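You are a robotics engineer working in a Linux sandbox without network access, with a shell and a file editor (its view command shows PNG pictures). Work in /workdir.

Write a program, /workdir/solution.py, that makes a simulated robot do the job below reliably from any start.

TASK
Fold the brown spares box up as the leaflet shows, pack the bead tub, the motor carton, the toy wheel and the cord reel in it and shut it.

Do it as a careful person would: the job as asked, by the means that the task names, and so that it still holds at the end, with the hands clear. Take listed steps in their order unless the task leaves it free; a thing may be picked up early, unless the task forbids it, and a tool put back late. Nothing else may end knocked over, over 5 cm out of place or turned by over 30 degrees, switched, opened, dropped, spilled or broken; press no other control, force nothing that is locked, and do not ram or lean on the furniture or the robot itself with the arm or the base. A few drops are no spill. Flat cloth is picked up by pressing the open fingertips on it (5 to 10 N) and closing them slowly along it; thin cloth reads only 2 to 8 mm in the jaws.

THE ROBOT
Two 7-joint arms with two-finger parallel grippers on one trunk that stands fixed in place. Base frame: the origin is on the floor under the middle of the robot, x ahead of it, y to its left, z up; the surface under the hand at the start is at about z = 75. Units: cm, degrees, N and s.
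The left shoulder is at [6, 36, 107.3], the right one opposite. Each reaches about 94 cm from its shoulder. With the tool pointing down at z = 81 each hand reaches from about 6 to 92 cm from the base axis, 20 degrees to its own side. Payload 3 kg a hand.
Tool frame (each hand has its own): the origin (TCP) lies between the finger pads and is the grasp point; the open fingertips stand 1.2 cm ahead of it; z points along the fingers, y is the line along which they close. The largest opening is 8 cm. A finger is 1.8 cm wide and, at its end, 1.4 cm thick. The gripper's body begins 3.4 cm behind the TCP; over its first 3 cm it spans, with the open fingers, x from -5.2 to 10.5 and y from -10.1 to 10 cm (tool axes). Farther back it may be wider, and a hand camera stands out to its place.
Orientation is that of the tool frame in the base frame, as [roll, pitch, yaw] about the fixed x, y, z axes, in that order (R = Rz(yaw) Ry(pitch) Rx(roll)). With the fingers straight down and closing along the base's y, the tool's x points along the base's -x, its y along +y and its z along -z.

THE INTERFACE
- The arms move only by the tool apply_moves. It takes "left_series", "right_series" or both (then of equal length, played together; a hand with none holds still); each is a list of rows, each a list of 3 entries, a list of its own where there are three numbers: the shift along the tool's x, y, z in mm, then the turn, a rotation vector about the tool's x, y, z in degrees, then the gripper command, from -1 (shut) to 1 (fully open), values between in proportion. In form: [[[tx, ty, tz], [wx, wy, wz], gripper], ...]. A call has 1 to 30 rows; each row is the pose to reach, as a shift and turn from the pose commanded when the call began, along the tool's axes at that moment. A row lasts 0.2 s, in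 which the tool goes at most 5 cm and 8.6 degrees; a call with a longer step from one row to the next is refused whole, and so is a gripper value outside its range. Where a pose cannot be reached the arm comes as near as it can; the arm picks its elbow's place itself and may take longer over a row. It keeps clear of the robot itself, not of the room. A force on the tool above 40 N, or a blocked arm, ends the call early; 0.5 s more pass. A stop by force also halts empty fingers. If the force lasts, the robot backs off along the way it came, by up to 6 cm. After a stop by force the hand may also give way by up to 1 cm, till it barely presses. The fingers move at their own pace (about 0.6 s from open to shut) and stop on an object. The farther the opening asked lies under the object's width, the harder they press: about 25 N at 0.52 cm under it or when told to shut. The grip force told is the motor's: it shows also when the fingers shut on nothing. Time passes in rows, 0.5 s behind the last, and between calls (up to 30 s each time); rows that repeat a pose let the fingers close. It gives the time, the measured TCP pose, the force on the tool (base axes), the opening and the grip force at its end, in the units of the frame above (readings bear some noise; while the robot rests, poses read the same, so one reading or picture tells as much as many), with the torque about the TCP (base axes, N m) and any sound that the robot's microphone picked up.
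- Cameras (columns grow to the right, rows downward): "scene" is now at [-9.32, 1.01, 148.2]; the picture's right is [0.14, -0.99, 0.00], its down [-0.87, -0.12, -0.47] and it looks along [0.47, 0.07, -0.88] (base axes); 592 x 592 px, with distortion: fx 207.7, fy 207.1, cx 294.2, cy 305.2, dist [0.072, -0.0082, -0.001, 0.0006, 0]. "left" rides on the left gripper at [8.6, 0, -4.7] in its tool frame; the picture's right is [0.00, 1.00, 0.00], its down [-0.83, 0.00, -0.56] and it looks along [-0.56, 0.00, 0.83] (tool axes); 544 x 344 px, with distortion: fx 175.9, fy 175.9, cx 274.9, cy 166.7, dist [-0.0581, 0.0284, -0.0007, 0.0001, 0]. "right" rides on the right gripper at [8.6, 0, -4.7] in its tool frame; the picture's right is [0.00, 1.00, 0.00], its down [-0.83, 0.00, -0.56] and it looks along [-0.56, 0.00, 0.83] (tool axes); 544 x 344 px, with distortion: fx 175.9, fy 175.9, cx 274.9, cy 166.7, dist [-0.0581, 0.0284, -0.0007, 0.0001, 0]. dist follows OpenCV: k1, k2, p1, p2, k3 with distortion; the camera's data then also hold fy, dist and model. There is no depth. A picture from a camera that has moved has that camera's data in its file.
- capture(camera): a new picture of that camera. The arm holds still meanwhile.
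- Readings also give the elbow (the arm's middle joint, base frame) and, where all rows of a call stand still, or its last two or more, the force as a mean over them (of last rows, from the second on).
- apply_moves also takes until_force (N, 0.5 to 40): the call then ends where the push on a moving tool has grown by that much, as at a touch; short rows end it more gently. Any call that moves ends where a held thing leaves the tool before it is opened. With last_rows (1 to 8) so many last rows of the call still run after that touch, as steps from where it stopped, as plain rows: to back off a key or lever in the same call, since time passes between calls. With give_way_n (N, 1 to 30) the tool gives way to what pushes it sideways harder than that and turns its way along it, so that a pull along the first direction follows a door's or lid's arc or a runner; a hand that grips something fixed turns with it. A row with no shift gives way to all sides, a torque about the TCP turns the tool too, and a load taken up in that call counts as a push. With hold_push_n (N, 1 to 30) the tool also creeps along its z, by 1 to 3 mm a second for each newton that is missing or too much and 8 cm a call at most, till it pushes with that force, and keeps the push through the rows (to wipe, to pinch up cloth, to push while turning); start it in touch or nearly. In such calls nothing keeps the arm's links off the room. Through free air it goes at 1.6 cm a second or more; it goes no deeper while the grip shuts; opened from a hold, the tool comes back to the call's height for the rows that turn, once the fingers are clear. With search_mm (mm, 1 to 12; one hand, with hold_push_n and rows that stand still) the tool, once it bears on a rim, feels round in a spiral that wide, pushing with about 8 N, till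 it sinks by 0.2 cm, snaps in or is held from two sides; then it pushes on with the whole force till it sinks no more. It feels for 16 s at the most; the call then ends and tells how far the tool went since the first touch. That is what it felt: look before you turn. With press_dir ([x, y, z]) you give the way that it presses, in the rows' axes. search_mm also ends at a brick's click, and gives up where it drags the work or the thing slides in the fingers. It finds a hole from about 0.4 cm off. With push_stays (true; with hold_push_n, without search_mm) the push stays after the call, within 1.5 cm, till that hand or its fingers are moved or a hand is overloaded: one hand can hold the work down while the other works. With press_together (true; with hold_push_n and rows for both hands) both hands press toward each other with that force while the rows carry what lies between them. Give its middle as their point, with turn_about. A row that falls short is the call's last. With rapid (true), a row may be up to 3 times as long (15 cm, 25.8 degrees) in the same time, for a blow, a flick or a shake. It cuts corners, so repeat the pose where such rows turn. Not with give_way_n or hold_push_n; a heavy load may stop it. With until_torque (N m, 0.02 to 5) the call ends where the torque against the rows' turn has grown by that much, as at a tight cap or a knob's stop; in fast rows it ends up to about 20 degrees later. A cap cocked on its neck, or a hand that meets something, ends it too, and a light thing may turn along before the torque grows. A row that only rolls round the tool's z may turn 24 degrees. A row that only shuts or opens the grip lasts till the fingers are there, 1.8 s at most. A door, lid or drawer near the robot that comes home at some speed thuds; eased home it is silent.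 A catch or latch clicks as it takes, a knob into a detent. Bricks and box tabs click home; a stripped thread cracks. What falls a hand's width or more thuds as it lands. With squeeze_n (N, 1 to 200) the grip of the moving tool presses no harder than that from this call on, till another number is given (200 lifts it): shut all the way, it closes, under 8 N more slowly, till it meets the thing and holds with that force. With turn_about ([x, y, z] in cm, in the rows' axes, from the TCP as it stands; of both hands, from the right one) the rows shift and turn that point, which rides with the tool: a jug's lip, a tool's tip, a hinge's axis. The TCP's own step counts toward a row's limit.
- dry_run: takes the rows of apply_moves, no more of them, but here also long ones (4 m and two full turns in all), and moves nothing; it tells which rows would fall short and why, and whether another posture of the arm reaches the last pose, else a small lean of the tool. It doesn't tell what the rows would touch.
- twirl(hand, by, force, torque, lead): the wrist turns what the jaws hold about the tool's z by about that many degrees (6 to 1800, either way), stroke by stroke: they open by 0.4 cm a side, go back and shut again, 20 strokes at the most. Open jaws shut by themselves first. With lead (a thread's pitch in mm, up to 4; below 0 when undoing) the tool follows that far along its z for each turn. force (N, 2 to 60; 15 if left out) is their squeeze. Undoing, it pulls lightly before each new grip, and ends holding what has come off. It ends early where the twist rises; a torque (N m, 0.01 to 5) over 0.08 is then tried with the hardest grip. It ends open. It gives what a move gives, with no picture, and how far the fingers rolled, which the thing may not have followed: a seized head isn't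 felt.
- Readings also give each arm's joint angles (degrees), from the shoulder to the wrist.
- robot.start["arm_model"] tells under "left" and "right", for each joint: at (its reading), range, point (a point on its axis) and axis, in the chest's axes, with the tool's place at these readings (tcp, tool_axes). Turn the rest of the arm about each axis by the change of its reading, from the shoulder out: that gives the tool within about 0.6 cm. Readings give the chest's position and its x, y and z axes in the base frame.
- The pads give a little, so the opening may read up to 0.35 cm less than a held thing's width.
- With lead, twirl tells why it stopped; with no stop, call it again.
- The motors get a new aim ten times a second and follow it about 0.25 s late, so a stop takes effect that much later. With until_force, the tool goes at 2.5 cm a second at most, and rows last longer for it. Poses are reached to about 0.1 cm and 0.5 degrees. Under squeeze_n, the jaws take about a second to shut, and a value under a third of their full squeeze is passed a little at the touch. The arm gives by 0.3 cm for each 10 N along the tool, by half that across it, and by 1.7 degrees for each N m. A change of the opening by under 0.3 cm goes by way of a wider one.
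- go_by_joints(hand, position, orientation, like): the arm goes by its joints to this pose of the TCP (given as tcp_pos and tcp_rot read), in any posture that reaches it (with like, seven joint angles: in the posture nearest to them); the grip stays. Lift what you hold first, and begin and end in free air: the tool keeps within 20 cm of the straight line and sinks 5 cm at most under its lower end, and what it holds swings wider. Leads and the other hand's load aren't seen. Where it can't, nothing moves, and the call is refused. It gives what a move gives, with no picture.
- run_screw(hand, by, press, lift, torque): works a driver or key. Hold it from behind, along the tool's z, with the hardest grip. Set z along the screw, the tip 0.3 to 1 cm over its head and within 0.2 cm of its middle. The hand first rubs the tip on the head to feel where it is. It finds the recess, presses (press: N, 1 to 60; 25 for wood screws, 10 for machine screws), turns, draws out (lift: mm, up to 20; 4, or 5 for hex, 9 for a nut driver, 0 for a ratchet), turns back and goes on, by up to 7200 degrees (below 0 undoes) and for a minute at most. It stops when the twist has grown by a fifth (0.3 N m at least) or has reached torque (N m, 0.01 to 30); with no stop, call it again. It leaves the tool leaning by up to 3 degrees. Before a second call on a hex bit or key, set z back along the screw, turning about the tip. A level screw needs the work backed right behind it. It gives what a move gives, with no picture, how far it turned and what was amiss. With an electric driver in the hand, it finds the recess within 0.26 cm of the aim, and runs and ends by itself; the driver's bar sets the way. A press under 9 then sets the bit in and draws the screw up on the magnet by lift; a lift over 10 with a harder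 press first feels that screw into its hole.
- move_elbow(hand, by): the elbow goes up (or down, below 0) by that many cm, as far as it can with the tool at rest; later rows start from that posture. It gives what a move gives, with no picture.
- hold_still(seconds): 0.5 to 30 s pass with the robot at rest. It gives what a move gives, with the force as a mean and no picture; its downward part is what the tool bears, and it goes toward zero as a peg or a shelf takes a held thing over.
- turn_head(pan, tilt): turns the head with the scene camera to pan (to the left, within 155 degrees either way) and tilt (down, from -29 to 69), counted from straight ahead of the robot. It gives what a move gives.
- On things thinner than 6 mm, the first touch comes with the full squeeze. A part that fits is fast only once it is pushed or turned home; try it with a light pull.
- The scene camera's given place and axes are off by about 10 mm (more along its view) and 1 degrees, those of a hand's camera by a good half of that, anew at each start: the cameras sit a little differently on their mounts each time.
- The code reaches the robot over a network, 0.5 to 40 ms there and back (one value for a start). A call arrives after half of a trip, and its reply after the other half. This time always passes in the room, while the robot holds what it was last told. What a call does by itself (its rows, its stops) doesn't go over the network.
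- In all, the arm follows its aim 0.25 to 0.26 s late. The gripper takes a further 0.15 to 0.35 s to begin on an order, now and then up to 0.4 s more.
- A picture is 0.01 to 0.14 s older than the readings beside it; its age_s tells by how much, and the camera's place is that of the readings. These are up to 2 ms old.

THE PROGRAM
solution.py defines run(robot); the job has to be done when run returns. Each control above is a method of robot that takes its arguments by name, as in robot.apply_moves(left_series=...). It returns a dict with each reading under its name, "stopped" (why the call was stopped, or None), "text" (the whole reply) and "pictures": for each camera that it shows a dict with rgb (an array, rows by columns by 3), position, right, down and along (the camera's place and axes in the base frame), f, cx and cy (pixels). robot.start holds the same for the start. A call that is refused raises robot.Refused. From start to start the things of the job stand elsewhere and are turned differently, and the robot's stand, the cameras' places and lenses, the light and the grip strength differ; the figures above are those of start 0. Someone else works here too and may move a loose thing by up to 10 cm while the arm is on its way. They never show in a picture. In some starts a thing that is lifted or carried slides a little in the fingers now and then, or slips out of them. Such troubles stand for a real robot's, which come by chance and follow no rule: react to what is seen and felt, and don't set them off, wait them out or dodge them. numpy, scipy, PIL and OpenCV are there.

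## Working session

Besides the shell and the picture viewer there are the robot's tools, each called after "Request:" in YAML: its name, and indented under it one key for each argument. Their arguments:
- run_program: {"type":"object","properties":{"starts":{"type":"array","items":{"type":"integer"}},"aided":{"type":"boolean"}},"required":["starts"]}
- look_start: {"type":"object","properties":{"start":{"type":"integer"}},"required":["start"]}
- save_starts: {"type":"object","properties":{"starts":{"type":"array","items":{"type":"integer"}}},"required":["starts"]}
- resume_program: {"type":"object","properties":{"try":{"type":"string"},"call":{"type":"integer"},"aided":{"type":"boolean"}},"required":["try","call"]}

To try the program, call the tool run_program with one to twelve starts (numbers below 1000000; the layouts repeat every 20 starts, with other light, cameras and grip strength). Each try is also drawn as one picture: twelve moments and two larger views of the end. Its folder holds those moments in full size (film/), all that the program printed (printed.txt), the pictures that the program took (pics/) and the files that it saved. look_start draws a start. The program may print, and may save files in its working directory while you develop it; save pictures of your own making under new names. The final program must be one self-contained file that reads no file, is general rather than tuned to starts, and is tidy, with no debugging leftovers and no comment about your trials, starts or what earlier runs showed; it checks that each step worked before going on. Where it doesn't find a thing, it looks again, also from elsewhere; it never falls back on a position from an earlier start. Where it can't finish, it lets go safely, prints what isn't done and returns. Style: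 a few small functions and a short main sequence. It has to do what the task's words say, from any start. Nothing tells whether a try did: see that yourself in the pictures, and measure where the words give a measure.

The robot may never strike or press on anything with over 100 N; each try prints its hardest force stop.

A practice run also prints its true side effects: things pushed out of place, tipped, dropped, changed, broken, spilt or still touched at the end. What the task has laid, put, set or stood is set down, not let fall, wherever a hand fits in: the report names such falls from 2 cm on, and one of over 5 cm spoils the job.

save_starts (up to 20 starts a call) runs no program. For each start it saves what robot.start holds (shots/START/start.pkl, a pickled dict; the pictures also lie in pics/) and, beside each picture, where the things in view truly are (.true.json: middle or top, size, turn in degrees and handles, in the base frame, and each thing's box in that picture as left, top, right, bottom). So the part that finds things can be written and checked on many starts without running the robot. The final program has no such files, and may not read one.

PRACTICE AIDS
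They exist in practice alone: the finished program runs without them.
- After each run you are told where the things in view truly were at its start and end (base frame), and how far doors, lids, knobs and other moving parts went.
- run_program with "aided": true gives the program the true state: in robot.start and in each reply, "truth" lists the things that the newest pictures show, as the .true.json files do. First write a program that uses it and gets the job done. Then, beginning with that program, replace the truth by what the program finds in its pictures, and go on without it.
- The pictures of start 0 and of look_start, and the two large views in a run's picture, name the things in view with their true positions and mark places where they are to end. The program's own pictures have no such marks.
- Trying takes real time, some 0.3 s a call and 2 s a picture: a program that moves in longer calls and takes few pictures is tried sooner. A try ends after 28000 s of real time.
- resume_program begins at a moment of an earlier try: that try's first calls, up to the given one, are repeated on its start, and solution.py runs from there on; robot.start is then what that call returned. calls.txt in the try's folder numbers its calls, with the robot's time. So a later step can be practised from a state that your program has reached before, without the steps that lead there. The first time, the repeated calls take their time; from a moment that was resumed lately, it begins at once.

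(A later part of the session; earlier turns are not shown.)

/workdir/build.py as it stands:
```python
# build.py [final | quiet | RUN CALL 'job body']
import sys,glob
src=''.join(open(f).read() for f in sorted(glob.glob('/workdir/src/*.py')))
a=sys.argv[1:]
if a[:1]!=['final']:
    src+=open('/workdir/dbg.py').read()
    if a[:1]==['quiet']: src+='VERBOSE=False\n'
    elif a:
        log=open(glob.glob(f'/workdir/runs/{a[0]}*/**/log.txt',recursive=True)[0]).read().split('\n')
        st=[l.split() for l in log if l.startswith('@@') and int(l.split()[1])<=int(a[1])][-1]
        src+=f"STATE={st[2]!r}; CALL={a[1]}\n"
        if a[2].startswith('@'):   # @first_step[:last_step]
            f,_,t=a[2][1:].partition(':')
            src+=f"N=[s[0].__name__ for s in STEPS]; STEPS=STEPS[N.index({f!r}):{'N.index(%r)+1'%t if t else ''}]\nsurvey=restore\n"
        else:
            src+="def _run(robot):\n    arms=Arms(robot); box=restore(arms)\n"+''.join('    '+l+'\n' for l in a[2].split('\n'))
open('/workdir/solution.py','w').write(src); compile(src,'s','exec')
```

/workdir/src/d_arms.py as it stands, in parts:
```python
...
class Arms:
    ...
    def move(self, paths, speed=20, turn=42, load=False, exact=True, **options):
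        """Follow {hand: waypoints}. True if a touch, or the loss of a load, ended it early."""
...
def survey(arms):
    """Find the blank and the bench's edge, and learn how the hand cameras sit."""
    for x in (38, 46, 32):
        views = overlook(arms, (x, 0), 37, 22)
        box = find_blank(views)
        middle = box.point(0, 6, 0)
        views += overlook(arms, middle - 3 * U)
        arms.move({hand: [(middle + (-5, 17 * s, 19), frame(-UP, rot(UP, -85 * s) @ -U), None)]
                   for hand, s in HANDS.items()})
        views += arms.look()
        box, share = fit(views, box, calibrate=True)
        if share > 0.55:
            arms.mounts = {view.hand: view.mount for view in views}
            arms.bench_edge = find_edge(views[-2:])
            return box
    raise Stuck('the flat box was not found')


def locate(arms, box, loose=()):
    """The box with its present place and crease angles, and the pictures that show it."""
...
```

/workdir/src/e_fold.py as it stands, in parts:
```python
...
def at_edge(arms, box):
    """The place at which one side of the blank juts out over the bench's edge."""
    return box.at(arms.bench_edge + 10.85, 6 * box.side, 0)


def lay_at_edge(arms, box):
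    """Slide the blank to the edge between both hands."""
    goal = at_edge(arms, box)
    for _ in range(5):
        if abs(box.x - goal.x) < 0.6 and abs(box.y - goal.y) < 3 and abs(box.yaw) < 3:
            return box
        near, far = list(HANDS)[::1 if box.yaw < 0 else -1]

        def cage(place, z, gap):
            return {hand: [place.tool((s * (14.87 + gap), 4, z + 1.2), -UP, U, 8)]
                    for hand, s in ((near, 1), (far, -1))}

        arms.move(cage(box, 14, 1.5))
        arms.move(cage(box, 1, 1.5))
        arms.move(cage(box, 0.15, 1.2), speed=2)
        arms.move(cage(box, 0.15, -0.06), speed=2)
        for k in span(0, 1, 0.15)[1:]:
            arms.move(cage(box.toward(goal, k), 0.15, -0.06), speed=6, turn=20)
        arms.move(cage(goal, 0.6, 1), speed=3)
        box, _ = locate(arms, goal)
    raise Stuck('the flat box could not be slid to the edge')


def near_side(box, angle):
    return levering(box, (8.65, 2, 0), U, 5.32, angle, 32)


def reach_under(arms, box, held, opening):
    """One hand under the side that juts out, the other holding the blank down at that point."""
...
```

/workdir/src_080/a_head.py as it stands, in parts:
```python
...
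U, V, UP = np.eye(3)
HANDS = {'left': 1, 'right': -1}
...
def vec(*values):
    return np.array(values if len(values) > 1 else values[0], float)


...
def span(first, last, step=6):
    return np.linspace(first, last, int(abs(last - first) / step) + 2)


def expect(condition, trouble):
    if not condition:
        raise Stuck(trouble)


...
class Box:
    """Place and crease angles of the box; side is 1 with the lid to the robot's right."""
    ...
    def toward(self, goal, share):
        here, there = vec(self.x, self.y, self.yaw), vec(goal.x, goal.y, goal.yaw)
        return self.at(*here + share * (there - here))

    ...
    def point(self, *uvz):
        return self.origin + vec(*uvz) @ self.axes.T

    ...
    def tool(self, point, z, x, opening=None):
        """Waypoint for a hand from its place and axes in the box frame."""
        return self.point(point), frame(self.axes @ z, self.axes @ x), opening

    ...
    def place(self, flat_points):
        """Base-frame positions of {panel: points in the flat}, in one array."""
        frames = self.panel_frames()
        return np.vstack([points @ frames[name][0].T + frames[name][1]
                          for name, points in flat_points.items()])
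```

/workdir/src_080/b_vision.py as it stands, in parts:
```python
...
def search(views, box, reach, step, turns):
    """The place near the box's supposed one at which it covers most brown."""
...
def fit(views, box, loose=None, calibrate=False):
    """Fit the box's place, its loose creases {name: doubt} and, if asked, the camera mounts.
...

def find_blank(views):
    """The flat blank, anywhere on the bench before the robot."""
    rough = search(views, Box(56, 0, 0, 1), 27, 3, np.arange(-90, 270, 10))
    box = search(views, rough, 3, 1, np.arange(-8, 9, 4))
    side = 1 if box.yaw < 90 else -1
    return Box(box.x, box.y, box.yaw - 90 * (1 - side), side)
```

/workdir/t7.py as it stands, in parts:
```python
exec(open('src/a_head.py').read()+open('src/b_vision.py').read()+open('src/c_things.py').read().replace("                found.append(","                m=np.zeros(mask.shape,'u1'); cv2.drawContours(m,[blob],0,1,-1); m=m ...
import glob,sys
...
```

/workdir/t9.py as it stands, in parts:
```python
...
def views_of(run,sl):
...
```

Request:
resume_program:
  try: "086_start122"
  call: 118
  aided: true

```text
start 122: the program ran to its end; ended at 147 s after 17 calls; force stops 0; side effects: none; picture: runs/087_start122/film.png
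truly, at the start (base frame, cm): brown spares box middle [46.9, 4.8, 75.1], turned -170.0 degrees; bead tub middle [47.3, 42.4, 76.3], turned 158.0 degrees; brown spares box inside top [47.0, 4.7, 75.3], turned -170.0 degrees; motor carton middle [33.0, 35.8, 76.3], turned 28.0 degrees; toy wheel middle [36.8, -35.5, 76.0], turned -29.0 degrees; cord reel middle [55.2, -36.4, 76.3], turned -41.0 degrees; brown spares box left lid wing middle [60.7, -14.6, 75.1], turned to 0.0 degrees (shut 90.0, open 0.0); brown spares box lid flap middle [52.2, -25.7, 75.1], turned to 0.0 degrees (shut 90.0, open 0.0); brown spares box lid middle [50.5, -16.0, 75.1], turned to 0.0 degrees (shut 90.0, open 0.0); leaflet middle [74.2, 9.6, 88.3], turned -92.0 degrees; brown spares box left front ear middle [56.2, 17.4, 75.1], turned to -0.0 degrees (shut 90.0, open 0.0); brown spares box inner wall middle [44.1, 21.4, 75.1], turned to -0.0 degrees (shut 90.0, open 0.0); brown spares box left back ear middle [59.9, -3.8, 75.1], turned to 0.0 degrees (shut 90.0, open 0.0); brown spares box wall top middle [44.6, 18.5, 75.1], turned to -0.0 degrees (shut 90.0, open 0.0); brown spares box back wall middle [48.8, -5.8, 75.1], turned to -0.0 degrees (shut 90.0, open 0.0); brown spares box right lid wing middle [40.5, -18.1, 75.1], turned to 0.0 degrees (shut 90.0, open 0.0)
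truly, at the end (base frame, cm): brown spares box middle [38.7, 5.7, 75.2], turned -176.0 degrees; bead tub middle [46.9, 49.0, 76.3], turned 158.0 degrees; brown spares box inside top [38.7, 5.5, 75.3], turned -176.0 degrees; motor carton middle [56.9, 49.0, 76.3], turned 28.0 degrees; toy wheel middle [43.0, -49.0, 76.0], turned -28.0 degrees; cord reel middle [54.6, -49.0, 76.3], turned -41.0 degrees; brown spares box wall top middle [37.7, 19.5, 75.1], turned to -0.0 degrees (shut 90.0, open 0.0); brown spares box front wall middle [37.9, 16.5, 75.2], turned to -0.0 degrees (shut 90.0, open 0.0); brown spares box right lid wing middle [30.0, -16.4, 75.2], turned to 0.3 degrees (shut 90.0, open 0.0); brown spares box inner wall middle [37.5, 22.4, 75.2], turned to 0.1 degrees (shut 90.0, open 0.0); brown spares box lid middle [40.2, -15.4, 75.1], turned to 0.0 degrees (shut 90.0, open 0.0); brown spares box right front ear middle [26.7, 15.6, 75.2], turned to 0.1 degrees (shut 90.0, open 0.0); brown spares box lid flap middle [40.9, -25.2, 75.2], turned to 0.3 degrees (shut 90.0, open 0.0); brown spares box right back ear middle [28.2, -5.8, 75.2], turned to 0.0 degrees (shut 90.0, open 0.0); brown spares box back wall middle [39.5, -5.1, 75.2], turned to -0.0 degrees (shut 90.0, open 0.0); brown spares box right side middle [27.4, 4.9, 75.2], turned to 0.1 degrees (shut 90.0, open 0.0)
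truly, parts that move: brown spares box left lid wing turns from 90 (shut) to 0 (open) degrees: 0 at the start, 0 to 0.1 on the way, 0.1 at the end; brown spares box lid flap turns from 90 (shut) to 0 (open) degrees: 0 at the start, 0 to 0.3 on the way, 0.3 at the end; brown spares box lid turns from 90 (shut) to 0 (open) degrees: 0 at the start, 0 to 0.1 on the way, 0 at the end; brown spares box left front ear turns from 90 (shut) to 0 (open) degrees: -0 at the start, -0 to -0 on the way, 0 at the end; brown spares box inner wall turns from 90 (shut) to 0 (open) degrees: -0 at the start, -0 to 0.2 on the way, 0.1 at the end; brown spares box left back ear turns from 90 (shut) to 0 (open) degrees: 0 at the start, 0 to 0 on the way, 0 at the end; brown spares box wall top turns from 90 (shut) to 0 (open) degrees: -0 at the start, -0.1 to -0 on the way, -0 at the end; brown spares box back wall turns from 90 (shut) to 0 (open) degrees: -0 at the start, -0.1 to -0 on the way, -0 at the end
down [array([-2.3,  1.5,  7. ]), array([-1.8, -0.5,  7.9])] [47.0, 4.8, 75.1] -170.0
(np.float64(45.5), np.float64(5.0), np.float64(8.5)) [array([ 1.1, -0.8,  7.3]), array([ 1.2, -1.5,  9.2])] [45.9, 5.0, 75.2] -171.0
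(np.float64(43.9), np.float64(5.1), np.float64(7.1)) [array([ 1.7, -0.7,  7.4]), array([ 3.6, -1.5,  8. ])] [44.8, 5.1, 75.2] -172.0
(np.float64(42.4), np.float64(5.3), np.float64(5.6)) [array([ 2.6, -0.3,  7.8]), array([ 2.6, -1.3,  6.8])] [43.6, 5.2, 75.2] -172.0
(np.float64(40.9), np.float64(5.5), np.float64(4.2)) [array([2.8, 1.4, 9.3]), array([ 1.7, -1.7,  8.2])] [42.5, 5.4, 75.2] -173.0
(np.float64(39.3), np.float64(5.7), np.float64(2.8)) [array([1.6, 1.8, 8.5]), array([ 3.9,  0.2, 11.5])] [41.3, 5.5, 75.2] -174.0
(np.float64(37.8), np.float64(5.8), np.float64(1.4)) [array([ 0.8, -0.8,  7.3]), array([ 3.6, -1.1, 11.3])] [40.0, 5.6, 75.2] -175.0
(np.float64(36.2), np.float64(6.0), np.float64(0.0)) [array([3.4, 0.4, 8.4]), array([ 4. , -1.5,  9.9])] [38.8, 5.7, 75.2] -176.0
up [array([ 0.6,  0.8, -0.2]), array([ 0.1,  0.2, -0.5])] [38.7, 5.7, 75.2] -176.0
135 at [38.8  5.7  4.1] e[ 0.1 -0.   0.1] sh0.89
```

```bash
cd /workdir && python3 - <<'EOF'
p='src/e_fold.py'; s=open(p).read()
a=s.index("def lay_at_edge"); b=s.index("def near_side")
s=s[:a]+'''def lay_at_edge(arms, box):
    """Slide the blank to the edge: first under the fingertips, then exactly, between the hands."""
    def on_top(place, z, _):
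        return {hand: [place.tool((0, v, z + 1.1), -UP, U, 4)]
                for hand, v in ((box.front_hand, -9), (box.lid_hand, 16))}

    def between(place, z, gap):
        return {hand: [place.tool((s * (14.87 + gap), 4, z + 1.2), -UP, U, 8)]
                for hand, s in zip(HANDS, (1, -1) if box.yaw < 0 else (-1, 1))}

    goal = at_edge(arms, box)
    there = lambda: abs(box.x - goal.x) < 0.6 and abs(box.y - goal.y) < 3 and abs(box.yaw) < 3
    for hands in (on_top, between, between, between, between):
        if there():
            break
        arms.move(hands(box, 14, 1.2))
        arms.move(hands(box, 1, 1.2))
        arms.move(hands(box, 0.15, 1), speed=2)
        arms.move(hands(box, 0.15, -0.06), speed=2)
        for k in span(0, 1, 0.15)[1:]:
            arms.move(hands(box.toward(goal, k), 0.15, -0.06), speed=6, turn=20)
        arms.move(hands(goal, 0.6, 1), speed=3)
        box, _ = locate(arms, goal)
    expect(there(), 'the flat box could not be slid to the edge')
    return box


'''+s[b:]
open(p,'w').write(s)
p='src/b_vision.py'; s=open(p).read()
a=s.index("def find_blank")
s=s[:a]+'''def find_blank(views, side):
    """The flat blank, anywhere on the bench before the robot, supposing its lid to that side."""
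    rough = search(views, Box(56, 0, 0, side), 27, 3, np.arange(-90, 91, 10))
    return search(views, rough, 3, 1, np.arange(-8, 9, 4))


'''
open(p,'w').write(s)
p='src/d_arms.py'; s=open(p).read()
s=s.replace("""        box = find_blank(views)
        middle = box.point(0, 6, 0)
""","""        guesses = [find_blank(views, side) for side in (1, -1)]
        middle = np.mean([box.point(0, 6, 0) for box in guesses], axis=0)
""")
s=s.replace("""        box, share = fit(views, box, calibrate=True)
""","""        box, _ = max((fit(views, box, calibrate=True) for box in guesses), key=lambda f: f[1])
        box, share = fit(views, box, calibrate=True)
""")
open(p,'w').write(s)
EOF
cat > t11.py <<'EOF'
from t9 import *
import os,re,time
seen=set()
for d in sorted(glob.glob('runs/*'))[::-1]:
    run=os.path.basename(d); fs=sorted(glob.glob(d+'/pics/*.png'))[3:9]
    if int(run[:3])<60 or len(fs)<6 or not fs[0].endswith(('005_left.png','004_left.png')) or run[4:] in seen: continue
    seen.add(run[4:]); vs=views_of(run,slice(0,6)); t=time.time()
    gs=[find_blank(vs[:2],s) for s in (1,-1)]
    r=[fit(vs,g,calibrate=True) for g in gs]; b,_=max(r,key=lambda f:f[1]); b,sh=fit(vs,b,calibrate=True)
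    print(run,[g.point(0,6,0)[:2] for g in gs],[round(x[1],2) for x in r],vec(b.x,b.y,b.yaw,b.side,sh),round(time.time()-t,1))
EOF
python3 t11.py 2>&1 | sed 's/array//g; s/np.float64//g'
```

```text
086_start107 [([63. ,  4.8]), ([63.36,  3.97])] [(0.9), (0.39)] [ 66.83  10.69 -29.14   1.     0.9 ] 2.5
086_start105 [([51.05, -9.64]), ([ 51.35, -11.23])] [(0.9), (0.33)] [49.74 -3.91 18.39  1.    0.9 ] 2.5
080_start104 [([ 55.35, -12.77]), ([ 55.05, -13.36])] [(0.91), (0.37)] [ 57.77  -7.19 -17.87   1.     0.9 ] 2.5
080_start102 [([48.04, -0.91]), ([48.55, -3.18])] [(0.96), (0.37)] [46.93  4.76  9.84  1.    0.96] 2.5
```

```bash
cd /workdir && sed -i "s/ or not fs\[0\].endswith(('005_left.png','004_left.png'))/ or int(fs[0].split('\/')[-1][:3])>9/" t11.py && python3 t11.py 2>&1 | sed 's/array//g; s/np.float64//g' | head -40; python3 build.py quiet
```

```text
086_start122 [([48.04, -0.91]), ([48.55, -2.18])] [(0.97), (0.38)] [46.96  4.82  9.84  1.    0.97] 2.7
086_start107 [([63. ,  4.8]), ([63.36,  3.97])] [(0.9), (0.39)] [ 66.83  10.69 -29.14   1.     0.9 ] 2.6
086_start106 [([54.,  3.]), ([54.,  3.])] [(0.4), (0.97)] [54.35 -4.25  1.46 -1.    0.97] 2.5
086_start105 [([51.05, -9.64]), ([ 51.35, -11.23])] [(0.9), (0.33)] [49.74 -3.91 18.39  1.    0.9 ] 2.5
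086_start103 [([53.45, -2.82]), ([53.35, -4.23])] [(0.97), (0.37)] [51.93  2.84 12.5   1.    0.97] 2.5
086_start101 [([59.45, -3.82]), ([59.96, -4.09])] [(0.96), (0.4)] [58.37  2.84 12.5   1.    0.96] 2.5
080_start119 [([42., -1.]), ([42.42, -2.01])] [(0.97), (0.35)] [42.97  5.13 -1.61  1.    0.97] 2.5
080_start116 [([61.55, -4.82]), ([61.85, -5.29])] [(0.96), (0.39)] [ 63.41   2.17 -12.55   1.     0.95] 2.4
080_start104 [([ 55.35, -12.77]), ([ 55.05, -13.36])] [(0.91), (0.37)] [ 57.77  -7.19 -17.87   1.     0.9 ] 2.5
080_start102 [([48.04, -0.91]), ([48.55, -3.18])] [(0.96), (0.37)] [46.93  4.76  9.84  1.    0.96] 2.5
080_start100 [([51.36,  2.03]), ([52.47,  0.85])] [(0.91), (0.35)] [47.07  7.06 32.7   1.    0.91] 2.4
079_start117 [([43.96, 11.09]), ([44.04, 11.91])] [(0.9), (0.33)] [ 45.78  17.09 -11.11   1.     0.89] 2.5
079_start115 [([57.96,  5.09]), ([57.45,  3.82])] [(0.39), (0.97)] [ 56.14  -0.77 -12.02  -1.     0.97] 2.5
079_start112 [([49.58,  2.01]), ([49.84,  1.94])] [(0.98), (0.34)] [49.75  8.2  -4.92  1.    0.97] 2.5
079_start111 [([58.55, -1.82]), ([57.65, -3.23])] [(0.34), (0.96)] [ 55.79  -7.49 -18.18  -1.     0.95] 2.5
079_start109 [([57.35,  2.23]), ([57.05,  0.64])] [(0.34), (0.91)] [ 54.67  -4.2  -18.79  -1.     0.91] 2.9
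076_start38 [([57.4 , 11.14]), ([57.32, 11.17])] [(0.77), (0.34)] [ 62.2   15.75 -47.99   1.     0.78] 2.5
076_start34 [([48.68,  4.83]), ([48.6 ,  3.86])] [(0.79), (0.34)] [ 53.18   8.62 -46.17   1.     0.8 ] 2.4
076_start26 [([54.42,  3.01]), ([54.,  2.])] [(0.39), (0.97)] [54.48 -4.19  1.38 -1.    0.98] 2.8
076_start21 [([60.45, -3.82]), ([59.96, -4.09])] [(0.96), (0.34)] [58.38  2.74 12.62  1.    0.96] 3.1
071_start20 [([50.36,  2.03]), ([50. ,  2.2])] [(0.9), (0.36)] [47.05  6.94 32.84  1.    0.91] 3.5
```

Request:
run_program:
  starts: [127,108,110,113,114,118]
  aided: true

```text
start 127: the program ran to its end; ended at 871 s after 515 calls; force stops 0; side effects: none; picture: runs/088_start127/film.png
truly, at the start (base frame, cm): brown spares box middle [66.9, 10.7, 75.1], turned 151.0 degrees; bead tub middle [56.2, 40.5, 76.3], turned 101.0 degrees; brown spares box inside top [66.8, 10.5, 75.3], turned 151.0 degrees; motor carton middle [68.2, 35.6, 76.3], turned -102.0 degrees; toy wheel middle [68.1, -34.4, 76.0], turned -16.0 degrees; cord reel middle [73.5, -24.9, 76.3], turned -109.0 degrees; brown spares box right front ear middle [62.2, 25.6, 75.1], turned to -0.0 degrees (shut 90.0, open 0.0); brown spares box lid flap middle [51.8, -16.4, 75.1], turned to 0.0 degrees (shut 90.0, open 0.0); brown spares box right side middle [57.0, 16.2, 75.1], turned to -0.0 degrees (shut 90.0, open 0.0); brown spares box left lid wing middle [65.3, -13.1, 75.1], turned to 0.0 degrees (shut 90.0, open 0.0); brown spares box lid middle [56.6, -7.8, 75.1], turned to 0.0 degrees (shut 90.0, open 0.0); brown spares box right back ear middle [51.7, 6.8, 75.1], turned to 0.0 degrees (shut 90.0, open 0.0); brown spares box front wall middle [72.1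, 20.1, 75.1], turned to -0.0 degrees (shut 90.0, open 0.0); brown spares box right lid wing middle [47.4, -3.1, 75.1], turned to 0.0 degrees (shut 90.0, open 0.0); brown spares box wall top middle [73.6, 22.7, 75.1], turned to -0.0 degrees (shut 90.0, open 0.0); brown spares box inner wall middle [75.0, 25.3, 75.1], turned to -0.0 degrees (shut 90.0, open 0.0)
truly, at the end (base frame, cm): brown spares box middle [60.3, -0.1, 75.1], turned 180.0 degrees; brown spares box wall top middle [60.4, 7.8, 80.6], turned to 73.0 degrees (shut 90.0, open 0.0); brown spares box inner wall middle [60.4, 7.4, 78.0], turned to 105.9 degrees (shut 90.0, open 0.0); brown spares box front wall middle [60.4, 8.1, 77.8], turned to 89.7 degrees (shut 90.0, open 0.0); brown spares box lid flap middle [60.4, 6.9, 77.9], turned to 86.3 degrees (shut 90.0, open 0.0); brown spares box right front ear middle [54.6, 7.8, 77.8], turned to 89.6 degrees (shut 90.0, open 0.0); brown spares box lid middle [60.3, -0.8, 80.3], turned to 93.5 degrees (shut 90.0, open 0.0); brown spares box right lid wing middle [52.4, -0.5, 78.2], turned to 98.7 degrees (shut 90.0, open 0.0); brown spares box right side middle [51.7, -0.1, 77.8], turned to 89.7 degrees (shut 90.0, open 0.0); brown spares box back wall middle [60.3, -8.3, 77.8], turned to 87.7 degrees (shut 90.0, open 0.0); brown spares box left side middle [69.0, -0.1, 77.8], turned to 89.5 degrees (shut 90.0, open 0.0); brown spares box right back ear middle [54.6, -7.9, 77.8], turned to 89.5 degrees (shut 90.0, open 0.0); leaflet middle [96.7, 13.2, 88.3], turned -105.0 degrees
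truly, parts that move: brown spares box right front ear turns from 90 (shut) to 0 (open) degrees: -0 at the start, -20 to 149.8 on the way, 89.6 at the end; brown spares box lid flap turns from 90 (shut) to 0 (open) degrees: 0 at the start, 0 to 110.9 on the way, 86.3 at the end; brown spares box right side turns from 90 (shut) to 0 (open) degrees: -0 at the start, -0.6 to 143.4 on the way, 89.7 at the end; brown spares box left lid wing turns from 90 (shut) to 0 (open) degrees: 0 at the start, 0 to 172 on the way, 98.7 at the end; brown spares box lid turns from 90 (shut) to 0 (open) degrees: 0 at the start, -1 to 93.5 on the way, 93.5 at the end; brown spares box right back ear turns from 90 (shut) to 0 (open) degrees: 0 at the start, -20 to 150.4 on the way, 89.5 at the end; brown spares box front wall turns from 90 (shut) to 0 (open) degrees: -0 at the start, -1.2 to 90.5 on the way, 89.7 at the end; brown spares box right lid wing turns from 90 (shut) to 0 (open) degrees: 0 at the start, 0 to 172 on the way, 98.7 at the end

start 108: the program ran to its end; ended at 832 s after 492 calls; force stops 0; side effects: none; picture: runs/088_start108/film.png
truly, at the start (base frame, cm): brown spares box middle [50.3, -0.8, 75.1], turned -162.0 degrees; bead tub middle [47.4, 36.7, 76.3], turned 86.0 degrees; brown spares box inside top [50.3, -0.9, 75.3], turned -162.0 degrees; motor carton middle [53.0, 29.0, 76.3], turned 117.0 degrees; toy wheel middle [63.1, -49.3, 76.0], turned -92.0 degrees; cord reel middle [61.7, -37.5, 76.3], turned 33.0 degrees; brown spares box right lid wing middle [47.2, -24.3, 75.1], turned to 0.0 degrees (shut 90.0, open 0.0); brown spares box right back ear middle [42.8, -14.5, 75.1], turned to 0.0 degrees (shut 90.0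, open 0.0); brown spares box lid middle [56.8, -20.8, 75.1], turned to 0.0 degrees (shut 90.0, open 0.0); brown spares box back wall middle [53.6, -11.1, 75.1], turned to -0.0 degrees (shut 90.0, open 0.0); brown spares box lid flap middle [59.9, -30.2, 75.1], turned to 0.0 degrees (shut 90.0, open 0.0); brown spares box left front ear middle [57.7, 13.0, 75.1], turned to -0.0 degrees (shut 90.0, open 0.0); brown spares box inner wall middle [45.0, 15.2, 75.1], turned to -0.0 degrees (shut 90.0, open 0.0); brown spares box wall top middle [46.0, 12.4, 75.1], turned to -0.0 degrees (shut 90.0, open 0.0); brown spares box front wall middle [46.9, 9.5, 75.1], turned to -0.0 degrees (shut 90.0, open 0.0); brown spares box right side middle [39.5, -4.3, 75.1], turned to 0.0 degrees (shut 90.0, open 0.0)
truly, at the end (base frame, cm): brown spares box middle [50.4, -0.1, 75.1], turned -180.0 degrees; brown spares box wall top middle [50.4, 7.8, 80.6], turned to 73.3 degrees (shut 90.0, open 0.0); brown spares box inner wall middle [50.4, 7.4, 78.0], turned to 105.6 degrees (shut 90.0, open 0.0); brown spares box front wall middle [50.4, 8.1, 77.8], turned to 89.7 degrees (shut 90.0, open 0.0); brown spares box lid flap middle [50.4, 6.9, 78.0], turned to 86.7 degrees (shut 90.0, open 0.0); brown spares box right front ear middle [44.7, 7.7, 77.8], turned to 89.6 degrees (shut 90.0, open 0.0); brown spares box lid middle [50.4, -0.8, 80.3], turned to 93.1 degrees (shut 90.0, open 0.0); brown spares box right lid wing middle [42.5, -0.5, 78.3], turned to 98.5 degrees (shut 90.0, open 0.0); brown spares box right side middle [41.7, -0.1, 77.8], turned to 89.5 degrees (shut 90.0, open 0.0); brown spares box back wall middle [50.4, -8.4, 77.8], turned to 87.7 degrees (shut 90.0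, open 0.0); brown spares box left side middle [59.1, -0.1, 77.8], turned to 89.4 degrees (shut 90.0, open 0.0); brown spares box right back ear middle [44.7, -7.9, 77.8], turned to 89.5 degrees (shut 90.0, open 0.0); leaflet middle [81.6, -7.3, 88.3], turned -94.0 degrees
truly, parts that move: brown spares box right lid wing turns from 90 (shut) to 0 (open) degrees: 0 at the start, 0 to 172 on the way, 98.5 at the end; brown spares box right back ear turns from 90 (shut) to 0 (open) degrees: 0 at the start, -23.4 to 150.1 on the way, 89.5 at the end; brown spares box lid turns from 90 (shut) to 0 (open) degrees: 0 at the start, -1 to 93.1 on the way, 93.1 at the end; brown spares box back wall turns from 90 (shut) to 0 (open) degrees: -0 at the start, -1.2 to 90.5 on the way, 87.7 at the end; brown spares box lid flap turns from 90 (shut) to 0 (open) degrees: 0 at the start, 0 to 108.1 on the way, 86.7 at the end; brown spares box left front ear turns from 90 (shut) to 0 (open) degrees: -0 at the start, -10.8 to 149.8 on the way, 89.6 at the end; brown spares box inner wall turns from 90 (shut) to 0 (open) degrees: -0 at the start, -0 to 125.4 on the way, 105.6 at the end; brown spares box wall top turns from 90 (shut) to 0 (open) degrees: -0 at the start, -0.2 to 79.9 on the way, 73.3 at the end

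start 110: the program ran to its end; ended at 836 s after 519 calls; force stops 0; side effects: none; picture: runs/088_start110/film.png
truly, at the start (base frame, cm): brown spares box middle [58.1, 2.8, 75.1], turned -171.0 degrees; bead tub middle [45.7, 29.5, 76.3], turned 27.0 degrees; brown spares box inside top [58.1, 2.7, 75.3], turned -171.0 degrees; motor carton middle [57.0, 36.5, 76.3], turned 45.0 degrees; toy wheel middle [44.3, -29.3, 76.0], turned -90.0 degrees; cord reel middle [62.5, -39.3, 76.3], turned -102.0 degrees; brown spares box inner wall middle [55.5, 19.4, 75.1], turned to -0.0 degrees (shut 90.0, open 0.0); brown spares box wall top middle [56.0, 16.5, 75.1], turned to -0.0 degrees (shut 90.0, open 0.0); brown spares box front wall middle [56.4, 13.5, 75.1], turned to -0.0 degrees (shut 90.0, open 0.0); brown spares box right front ear middle [45.3, 11.7, 75.1], turned to -0.0 degrees (shut 90.0, open 0.0); brown spares box right lid wing middle [51.3, -19.9, 75.1], turned to 0.0 degrees (shut 90.0, open 0.0); brown spares box lid flap middle [62.8, -27.8, 75.1], turned to 0.0 degrees (shut 90.0, open 0.0); brown spares box left front ear middle [67.6, 15.2, 75.1], turned to -0.0 degrees (shut 90.0, open 0.0); brown spares box lid middle [61.3, -18.0, 75.1], turned to 0.0 degrees (shut 90.0, open 0.0); brown spares box right side middle [46.9, 1.1, 75.1], turned to -0.0 degrees (shut 90.0, open 0.0); brown spares box right back ear middle [48.6, -9.5, 75.1], turned to 0.0 degrees (shut 90.0, open 0.0)
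truly, at the end (base frame, cm): brown spares box middle [50.3, 0.0, 75.1], turned 180.0 degrees; brown spares box wall top middle [50.3, 7.8, 80.6], turned to 72.9 degrees (shut 90.0, open 0.0); brown spares box inner wall middle [50.3, 7.4, 78.0], turned to 106.0 degrees (shut 90.0, open 0.0); brown spares box front wall middle [50.3, 8.1, 77.8], turned to 89.7 degrees (shut 90.0, open 0.0); brown spares box lid flap middle [50.3, 7.0, 78.0], turned to 86.6 degrees (shut 90.0, open 0.0); brown spares box right front ear middle [44.6, 7.8, 77.8], turned to 89.6 degrees (shut 90.0, open 0.0); brown spares box lid middle [50.3, -0.7, 80.3], turned to 93.3 degrees (shut 90.0, open 0.0); brown spares box right lid wing middle [42.4, -0.4, 78.3], turned to 98.5 degrees (shut 90.0, open 0.0); brown spares box right side middle [41.6, 0.0, 77.8], turned to 89.7 degrees (shut 90.0, open 0.0); brown spares box back wall middle [50.3, -8.3, 77.8], turned to 87.7 degrees (shut 90.0, open 0.0); brown spares box left side middle [59.0, 0.0, 77.8], turned to 89.4 degrees (shut 90.0, open 0.0); brown spares box right back ear middle [44.5, -7.9, 77.8], turned to 89.5 degrees (shut 90.0, open 0.0); leaflet middle [87.7, -11.2, 88.3], turned -75.0 degrees
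truly, parts that move: brown spares box inner wall turns from 90 (shut) to 0 (open) degrees: -0 at the start, -0 to 125.2 on the way, 106 at the end; brown spares box wall top turns from 90 (shut) to 0 (open) degrees: -0 at the start, -0.2 to 80 on the way, 72.9 at the end; brown spares box front wall turns from 90 (shut) to 0 (open) degrees: -0 at the start, -0.3 to 90.5 on the way, 89.7 at the end; brown spares box right front ear turns from 90 (shut) to 0 (open) degrees: -0 at the start, -21.7 to 150 on the way, 89.6 at the end; brown spares box right lid wing turns from 90 (shut) to 0 (open) degrees: 0 at the start, 0 to 172 on the way, 98.5 at the end; brown spares box lid flap turns from 90 (shut) to 0 (open) degrees: 0 at the start, 0 to 109.3 on the way, 86.6 at the end; brown spares box left front ear turns from 90 (shut) to 0 (open) degrees: -0 at the start, -11.7 to 149.5 on the way, 89.6 at the end; brown spares box lid turns from 90 (shut) to 0 (open) degrees: 0 at the start, -0.9 to 93.3 on the way, 93.3 at the end

start 113: the program ran to its end; ended at 851 s after 503 calls; force stops 0; side effects: none; picture: runs/088_start113/film.png
truly, at the start (base frame, cm): brown spares box middle [64.6, 3.9, 75.1], turned -164.0 degrees; bead tub middle [60.3, 41.7, 76.3], turned 115.0 degrees; brown spares box inside top [64.7, 3.7, 75.3], turned -164.0 degrees; motor carton middle [68.7, 37.8, 76.3], turned 131.0 degrees; toy wheel middle [70.2, -40.2, 76.0], turned 99.0 degrees; cord reel middle [52.7, -32.7, 76.3], turned 135.0 degrees; brown spares box inner wall middle [60.1, 20.0, 75.1], turned to -0.0 degrees (shut 90.0, open 0.0); brown spares box wall top middle [60.9, 17.2, 75.1], turned to -0.0 degrees (shut 90.0, open 0.0);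 brown spares box right lid wing middle [60.5, -19.5, 75.1], turned to 0.0 degrees (shut 90.0, open 0.0); brown spares box front wall middle [61.7, 14.3, 75.1], turned to -0.0 degrees (shut 90.0, open 0.0); brown spares box left front ear middle [72.6, 17.3, 75.1], turned to -0.0 degrees (shut 90.0, open 0.0); brown spares box lid flap middle [72.9, -26.0, 75.1], turned to 0.0 degrees (shut 90.0, open 0.0); brown spares box lid middle [70.3, -16.5, 75.1], turned to 0.0 degrees (shut 90.0, open 0.0); brown spares box right back ear middle [56.6, -9.5, 75.1], turned to 0.0 degrees (shut 90.0, open 0.0); brown spares box right front ear middle [50.8, 11.2, 75.1], turned to -0.0 degrees (shut 90.0, open 0.0); brown spares box back wall middle [67.5, -6.6, 75.1], turned to -0.0 degrees (shut 90.0, open 0.0)
truly, at the end (base frame, cm): brown spares box middle [60.1, 0.1, 75.1], turned -180.0 degrees; brown spares box wall top middle [60.1, 7.9, 80.6], turned to 72.8 degrees (shut 90.0, open 0.0); brown spares box lid flap middle [60.1, 7.1, 78.2], turned to 87.3 degrees (shut 90.0, open 0.0); brown spares box inner wall middle [60.1, 7.6, 78.0], turned to 106.1 degrees (shut 90.0, open 0.0); brown spares box front wall middle [60.1, 8.3, 77.8], turned to 89.7 degrees (shut 90.0, open 0.0); brown spares box right front ear middle [54.4, 7.9, 77.8], turned to 89.6 degrees (shut 90.0, open 0.0); brown spares box lid middle [60.1, -0.6, 80.4], turned to 92.5 degrees (shut 90.0, open 0.0); brown spares box right lid wing middle [52.2, -0.3, 78.4], turned to 98.8 degrees (shut 90.0, open 0.0); brown spares box right side middle [51.5, 0.0, 77.8], turned to 89.5 degrees (shut 90.0, open 0.0); brown spares box back wall middle [60.2, -8.2, 77.8], turned to 87.7 degrees (shut 90.0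, open 0.0); brown spares box left side middle [68.8, 0.1, 77.8], turned to 89.3 degrees (shut 90.0, open 0.0); brown spares box right back ear middle [54.4, -7.8, 77.8], turned to 89.5 degrees (shut 90.0, open 0.0)
truly, parts that move: brown spares box inner wall turns from 90 (shut) to 0 (open) degrees: -0 at the start, -0 to 122.7 on the way, 106.1 at the end; brown spares box wall top turns from 90 (shut) to 0 (open) degrees: -0 at the start, -0.2 to 79.5 on the way, 72.8 at the end; brown spares box right lid wing turns from 90 (shut) to 0 (open) degrees: 0 at the start, 0 to 172 on the way, 98.8 at the end; brown spares box front wall turns from 90 (shut) to 0 (open) degrees: -0 at the start, -1.6 to 90.5 on the way, 89.7 at the end; brown spares box left front ear turns from 90 (shut) to 0 (open) degrees: -0 at the start, -8.9 to 150.3 on the way, 89.6 at the end; brown spares box lid flap turns from 90 (shut) to 0 (open) degrees: 0 at the start, 0 to 108.9 on the way, 87.3 at the end; brown spares box lid turns from 90 (shut) to 0 (open) degrees: 0 at the start, -1.1 to 92.5 on the way, 92.5 at the end; brown spares box right back ear turns from 90 (shut) to 0 (open) degrees: 0 at the start, -21.1 to 151.4 on the way, 89.5 at the end

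start 114: the program ran to its end; ended at 848 s after 518 calls; force stops 0; side effects: none; picture: runs/088_start114/film.png
truly, at the start (base frame, cm): brown spares box middle [53.2, 8.8, 75.1], turned 134.0 degrees; bead tub middle [43.8, 41.8, 76.3], turned 68.0 degrees; brown spares box inside top [53.0, 8.7, 75.3], turned 134.0 degrees; motor carton middle [52.9, 38.1, 76.3], turned 40.0 degrees; toy wheel middle [41.3, -27.0, 76.0], turned -117.0 degrees; cord reel middle [63.8, -29.6, 76.3], turned 22.0 degrees; leaflet middle [86.9, -5.9, 88.3], turned -85.0 degrees; brown spares box right front ear middle [53.1, 24.4, 75.1], turned to -0.0 degrees (shut 90.0, open 0.0); brown spares box right side middle [45.3, 17.0, 75.1], turned to 0.0 degrees (shut 90.0, open 0.0); brown spares box left side middle [61.0, 0.6, 75.1], turned to -0.0 degrees (shut 90.0, open 0.0); brown spares box left back ear middle [53.2, -6.8, 75.1], turned to 0.0 degrees (shut 90.0, open 0.0); brown spares box front wall middle [61.0, 16.3, 75.1], turned to -0.0 degrees (shut 90.0, open 0.0); brown spares box wall top middle [63.1, 18.4, 75.1], turned to -0.0 degrees (shut 90.0, open 0.0); brown spares box right back ear middle [37.6, 9.5, 75.1], turned to 0.0 degrees (shut 90.0, open 0.0); brown spares box inner wall middle [65.3, 20.4, 75.1], turned to -0.0 degrees (shut 90.0, open 0.0); brown spares box left front ear middle [68.7, 8.1, 75.1], turned to -0.0 degrees (shut 90.0, open 0.0)
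truly, at the end (base frame, cm): brown spares box middle [50.3, 0.0, 75.1], turned 180.0 degrees; brown spares box wall top middle [50.3, 7.8, 80.6], turned to 73.9 degrees (shut 90.0, open 0.0); brown spares box inner wall middle [50.3, 7.4, 78.0], turned to 105.0 degrees (shut 90.0, open 0.0); brown spares box lid flap middle [50.3, 7.0, 78.1], turned to 86.8 degrees (shut 90.0, open 0.0); brown spares box front wall middle [50.3, 8.1, 77.8], turned to 89.7 degrees (shut 90.0, open 0.0); brown spares box right front ear middle [44.6, 7.8, 77.8], turned to 89.6 degrees (shut 90.0, open 0.0); brown spares box lid middle [50.3, -0.7, 80.4], turned to 93.0 degrees (shut 90.0, open 0.0); brown spares box right lid wing middle [42.4, -0.4, 78.3], turned to 98.6 degrees (shut 90.0, open 0.0); brown spares box right side middle [41.6, 0.0, 77.8], turned to 89.4 degrees (shut 90.0, open 0.0); brown spares box left lid wing middle [58.2, -0.4, 78.3], turned to 98.4 degrees (shut 90.0, open 0.0); brown spares box back wall middle [50.3, -8.3, 77.8], turned to 87.7 degrees (shut 90.0, open 0.0); brown spares box left side middle [59.0, 0.0, 77.8], turned to 89.4 degrees (shut 90.0, open 0.0); brown spares box right back ear middle [44.6, -7.9, 77.8], turned to 89.5 degrees (shut 90.0, open 0.0)
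truly, parts that move: brown spares box right front ear turns from 90 (shut) to 0 (open) degrees: -0 at the start, -20.9 to 150 on the way, 89.6 at the end; brown spares box right side turns from 90 (shut) to 0 (open) degrees: 0 at the start, -0.2 to 143.7 on the way, 89.4 at the end; brown spares box left side turns from 90 (shut) to 0 (open) degrees: -0 at the start, -0 to 141.4 on the way, 89.4 at the end; brown spares box left back ear turns from 90 (shut) to 0 (open) degrees: 0 at the start, -11.1 to 150.4 on the way, 89.9 at the end; brown spares box front wall turns from 90 (shut) to 0 (open) degrees: -0 at the start, -0.5 to 90.5 on the way, 89.7 at the end; brown spares box wall top turns from 90 (shut) to 0 (open) degrees: -0 at the start, -0.2 to 80.7 on the way, 73.9 at the end; brown spares box right back ear turns from 90 (shut) to 0 (open) degrees: 0 at the start, -20.9 to 150.3 on the way, 89.5 at the end; brown spares box inner wall turns from 90 (shut) to 0 (open) degrees: -0 at the start, -0 to 125 on the way, 105 at the end

start 118: the program ran to its end; ended at 926 s after 560 calls; force stops 1, the hardest at 40 N; side effects: none; picture: runs/088_start118/film.png
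truly, at the start (base frame, cm): brown spares box middle [62.2, 15.9, 75.1], turned 132.0 degrees; bead tub middle [64.9, 44.4, 76.3], turned 0.0 degrees; brown spares box inside top [62.0, 15.8, 75.3], turned 132.0 degrees; motor carton middle [55.4, 48.5, 76.3], turned -93.0 degrees; toy wheel middle [60.1, -25.3, 76.0], turned -37.0 degrees; cord reel middle [51.5, -35.2, 76.3], turned -20.0 degrees; brown spares box left lid wing middle [53.0, -6.1, 75.1], turned to 0.0 degrees (shut 90.0, open 0.0); brown spares box right front ear middle [62.6, 31.5, 75.1], turned to -0.0 degrees (shut 90.0, open 0.0); brown spares box lid flap middle [39.1, -4.8, 75.1], turned to -0.0 degrees (shut 90.0, open 0.0); brown spares box lid middle [46.4, 1.8, 75.1], turned to -0.0 degrees (shut 90.0, open 0.0); brown spares box left back ear middle [61.7, 0.3, 75.1], turned to 0.0 degrees (shut 90.0, open 0.0); brown spares box right side middle [54.6, 24.3, 75.1], turned to 0.0 degrees (shut 90.0, open 0.0); brown spares box back wall middle [54.1, 8.6, 75.1], turned to -0.0 degrees (shut 90.0, open 0.0); brown spares box wall top middle [72.4, 25.1, 75.1], turned to -0.0 degrees (shut 90.0, open 0.0); brown spares box front wall middle [70.2, 23.1, 75.1], turned to -0.0 degrees (shut 90.0, open 0.0); brown spares box inner wall middle [74.6, 27.1, 75.1], turned to -0.0 degrees (shut 90.0, open 0.0)
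truly, at the end (base frame, cm): brown spares box middle [60.8, 0.0, 75.1], turned -179.0 degrees; bead tub middle [57.5, -0.1, 76.6], turned 86.0 degrees; brown spares box inside top [60.8, -0.2, 75.3], turned -179.0 degrees; motor carton middle [57.0, 4.9, 76.6], turned -88.0 degrees; toy wheel middle [63.8, 4.8, 76.3], turned 57.0 degrees; cord reel middle [64.4, 0.3, 76.6], turned 74.0 degrees; brown spares box lid flap middle [61.1, -17.9, 94.7], turned to 54.0 degrees (shut 90.0, open 0.0); brown spares box lid middle [61.1, -15.2, 86.0], turned to 9.6 degrees (shut 90.0, open 0.0); brown spares box right lid wing middle [52.5, -13.7, 87.3], turned to 79.8 degrees (shut 90.0, open 0.0); brown spares box left lid wing middle [69.6, -13.4, 87.3], turned to 79.9 degrees (shut 90.0, open 0.0); brown spares box inner wall middle [60.6, 9.5, 81.2], turned to 56.2 degrees (shut 90.0, open 0.0); brown spares box wall top middle [60.6, 11.7, 79.4], turned to 43.4 degrees (shut 90.0, open 0.0); brown spares box right front ear middle [54.0, 7.8, 78.6], turned to 88.4 degrees (shut 90.0, open 0.0); brown spares box left front ear middle [67.3, 8.0, 78.6], turned to 88.0 degrees (shut 90.0, open 0.0); brown spares box front wall middle [60.6, 9.9, 77.1], turned to 47.5 degrees (shut 90.0, open 0.0); brown spares box right side middle [51.3, -0.2, 77.7], turned to 72.1 degrees (shut 90.0, open 0.0)
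truly, parts that move: brown spares box left lid wing turns from 90 (shut) to 0 (open) degrees: 0 at the start, 0 to 172 on the way, 79.9 at the end; brown spares box right front ear turns from 90 (shut) to 0 (open) degrees: -0 at the start, -21.1 to 150.9 on the way, 88.4 at the end; brown spares box lid flap turns from 90 (shut) to 0 (open) degrees: -0 at the start, -0 to 109.5 on the way, 54 at the end; brown spares box lid turns from 90 (shut) to 0 (open) degrees: -0 at the start, -1 to 21.2 on the way, 9.6 at the end; brown spares box left back ear turns from 90 (shut) to 0 (open) degrees: 0 at the start, -8.5 to 149.9 on the way, 88.6 at the end; brown spares box right side turns from 90 (shut) to 0 (open) degrees: 0 at the start, -0.5 to 143.8 on the way, 72.1 at the end; brown spares box back wall turns from 90 (shut) to 0 (open) degrees: -0 at the start, -0.9 to 105.6 on the way, 51.6 at the end; brown spares box wall top turns from 90 (shut) to 0 (open) degrees: -0 at the start, -0.1 to 79.6 on the way, 43.4 at the end
96 lay_at_edge:595 app L[ 2.5 -1.1 1.5]f1w4.00 R[-10. 20.9 1.5]f2w3.96 box=[60.0,11.8,75.1],150,0  STOP stopped in row 2 (left hand): the force on the tool passed its limit at 40 N (the readings are from after the  [15,36,3,119,-4,25,2] [28,34,5,122,-6,24,55]
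96 !! a hand met something
491 !! the wings did not go into the box
514 !! the wings did not go into the box
537 !! the wings did not go into the box
538 !! the left arm did not reach its pose
  short [-0.1 -0.8 -0.5] 1.0 538 let_go:524 app L[ -0.1 -10.7 4.7]f3w7.48 LBE=133 RBE=133 RFE=88 box=[60.9,0.3,76.7],-179,11 carton=[57.0,5.4,77.2],11 reel=[64.5,0.9,78.1],11 tub=[57.5,0.4,78.2],11 wheel=[63.9,5.3,76.9],11   [-127,-53,132,117,109,90,33] ['stops so far: 1, the hardest at 40 N']
   every row is in reach every row is in reach [28.33, 17.06, 121.44] [29.77, -31.76, 129.14]
Stopped because the wings did not go into the box. Not done: shut lid
```

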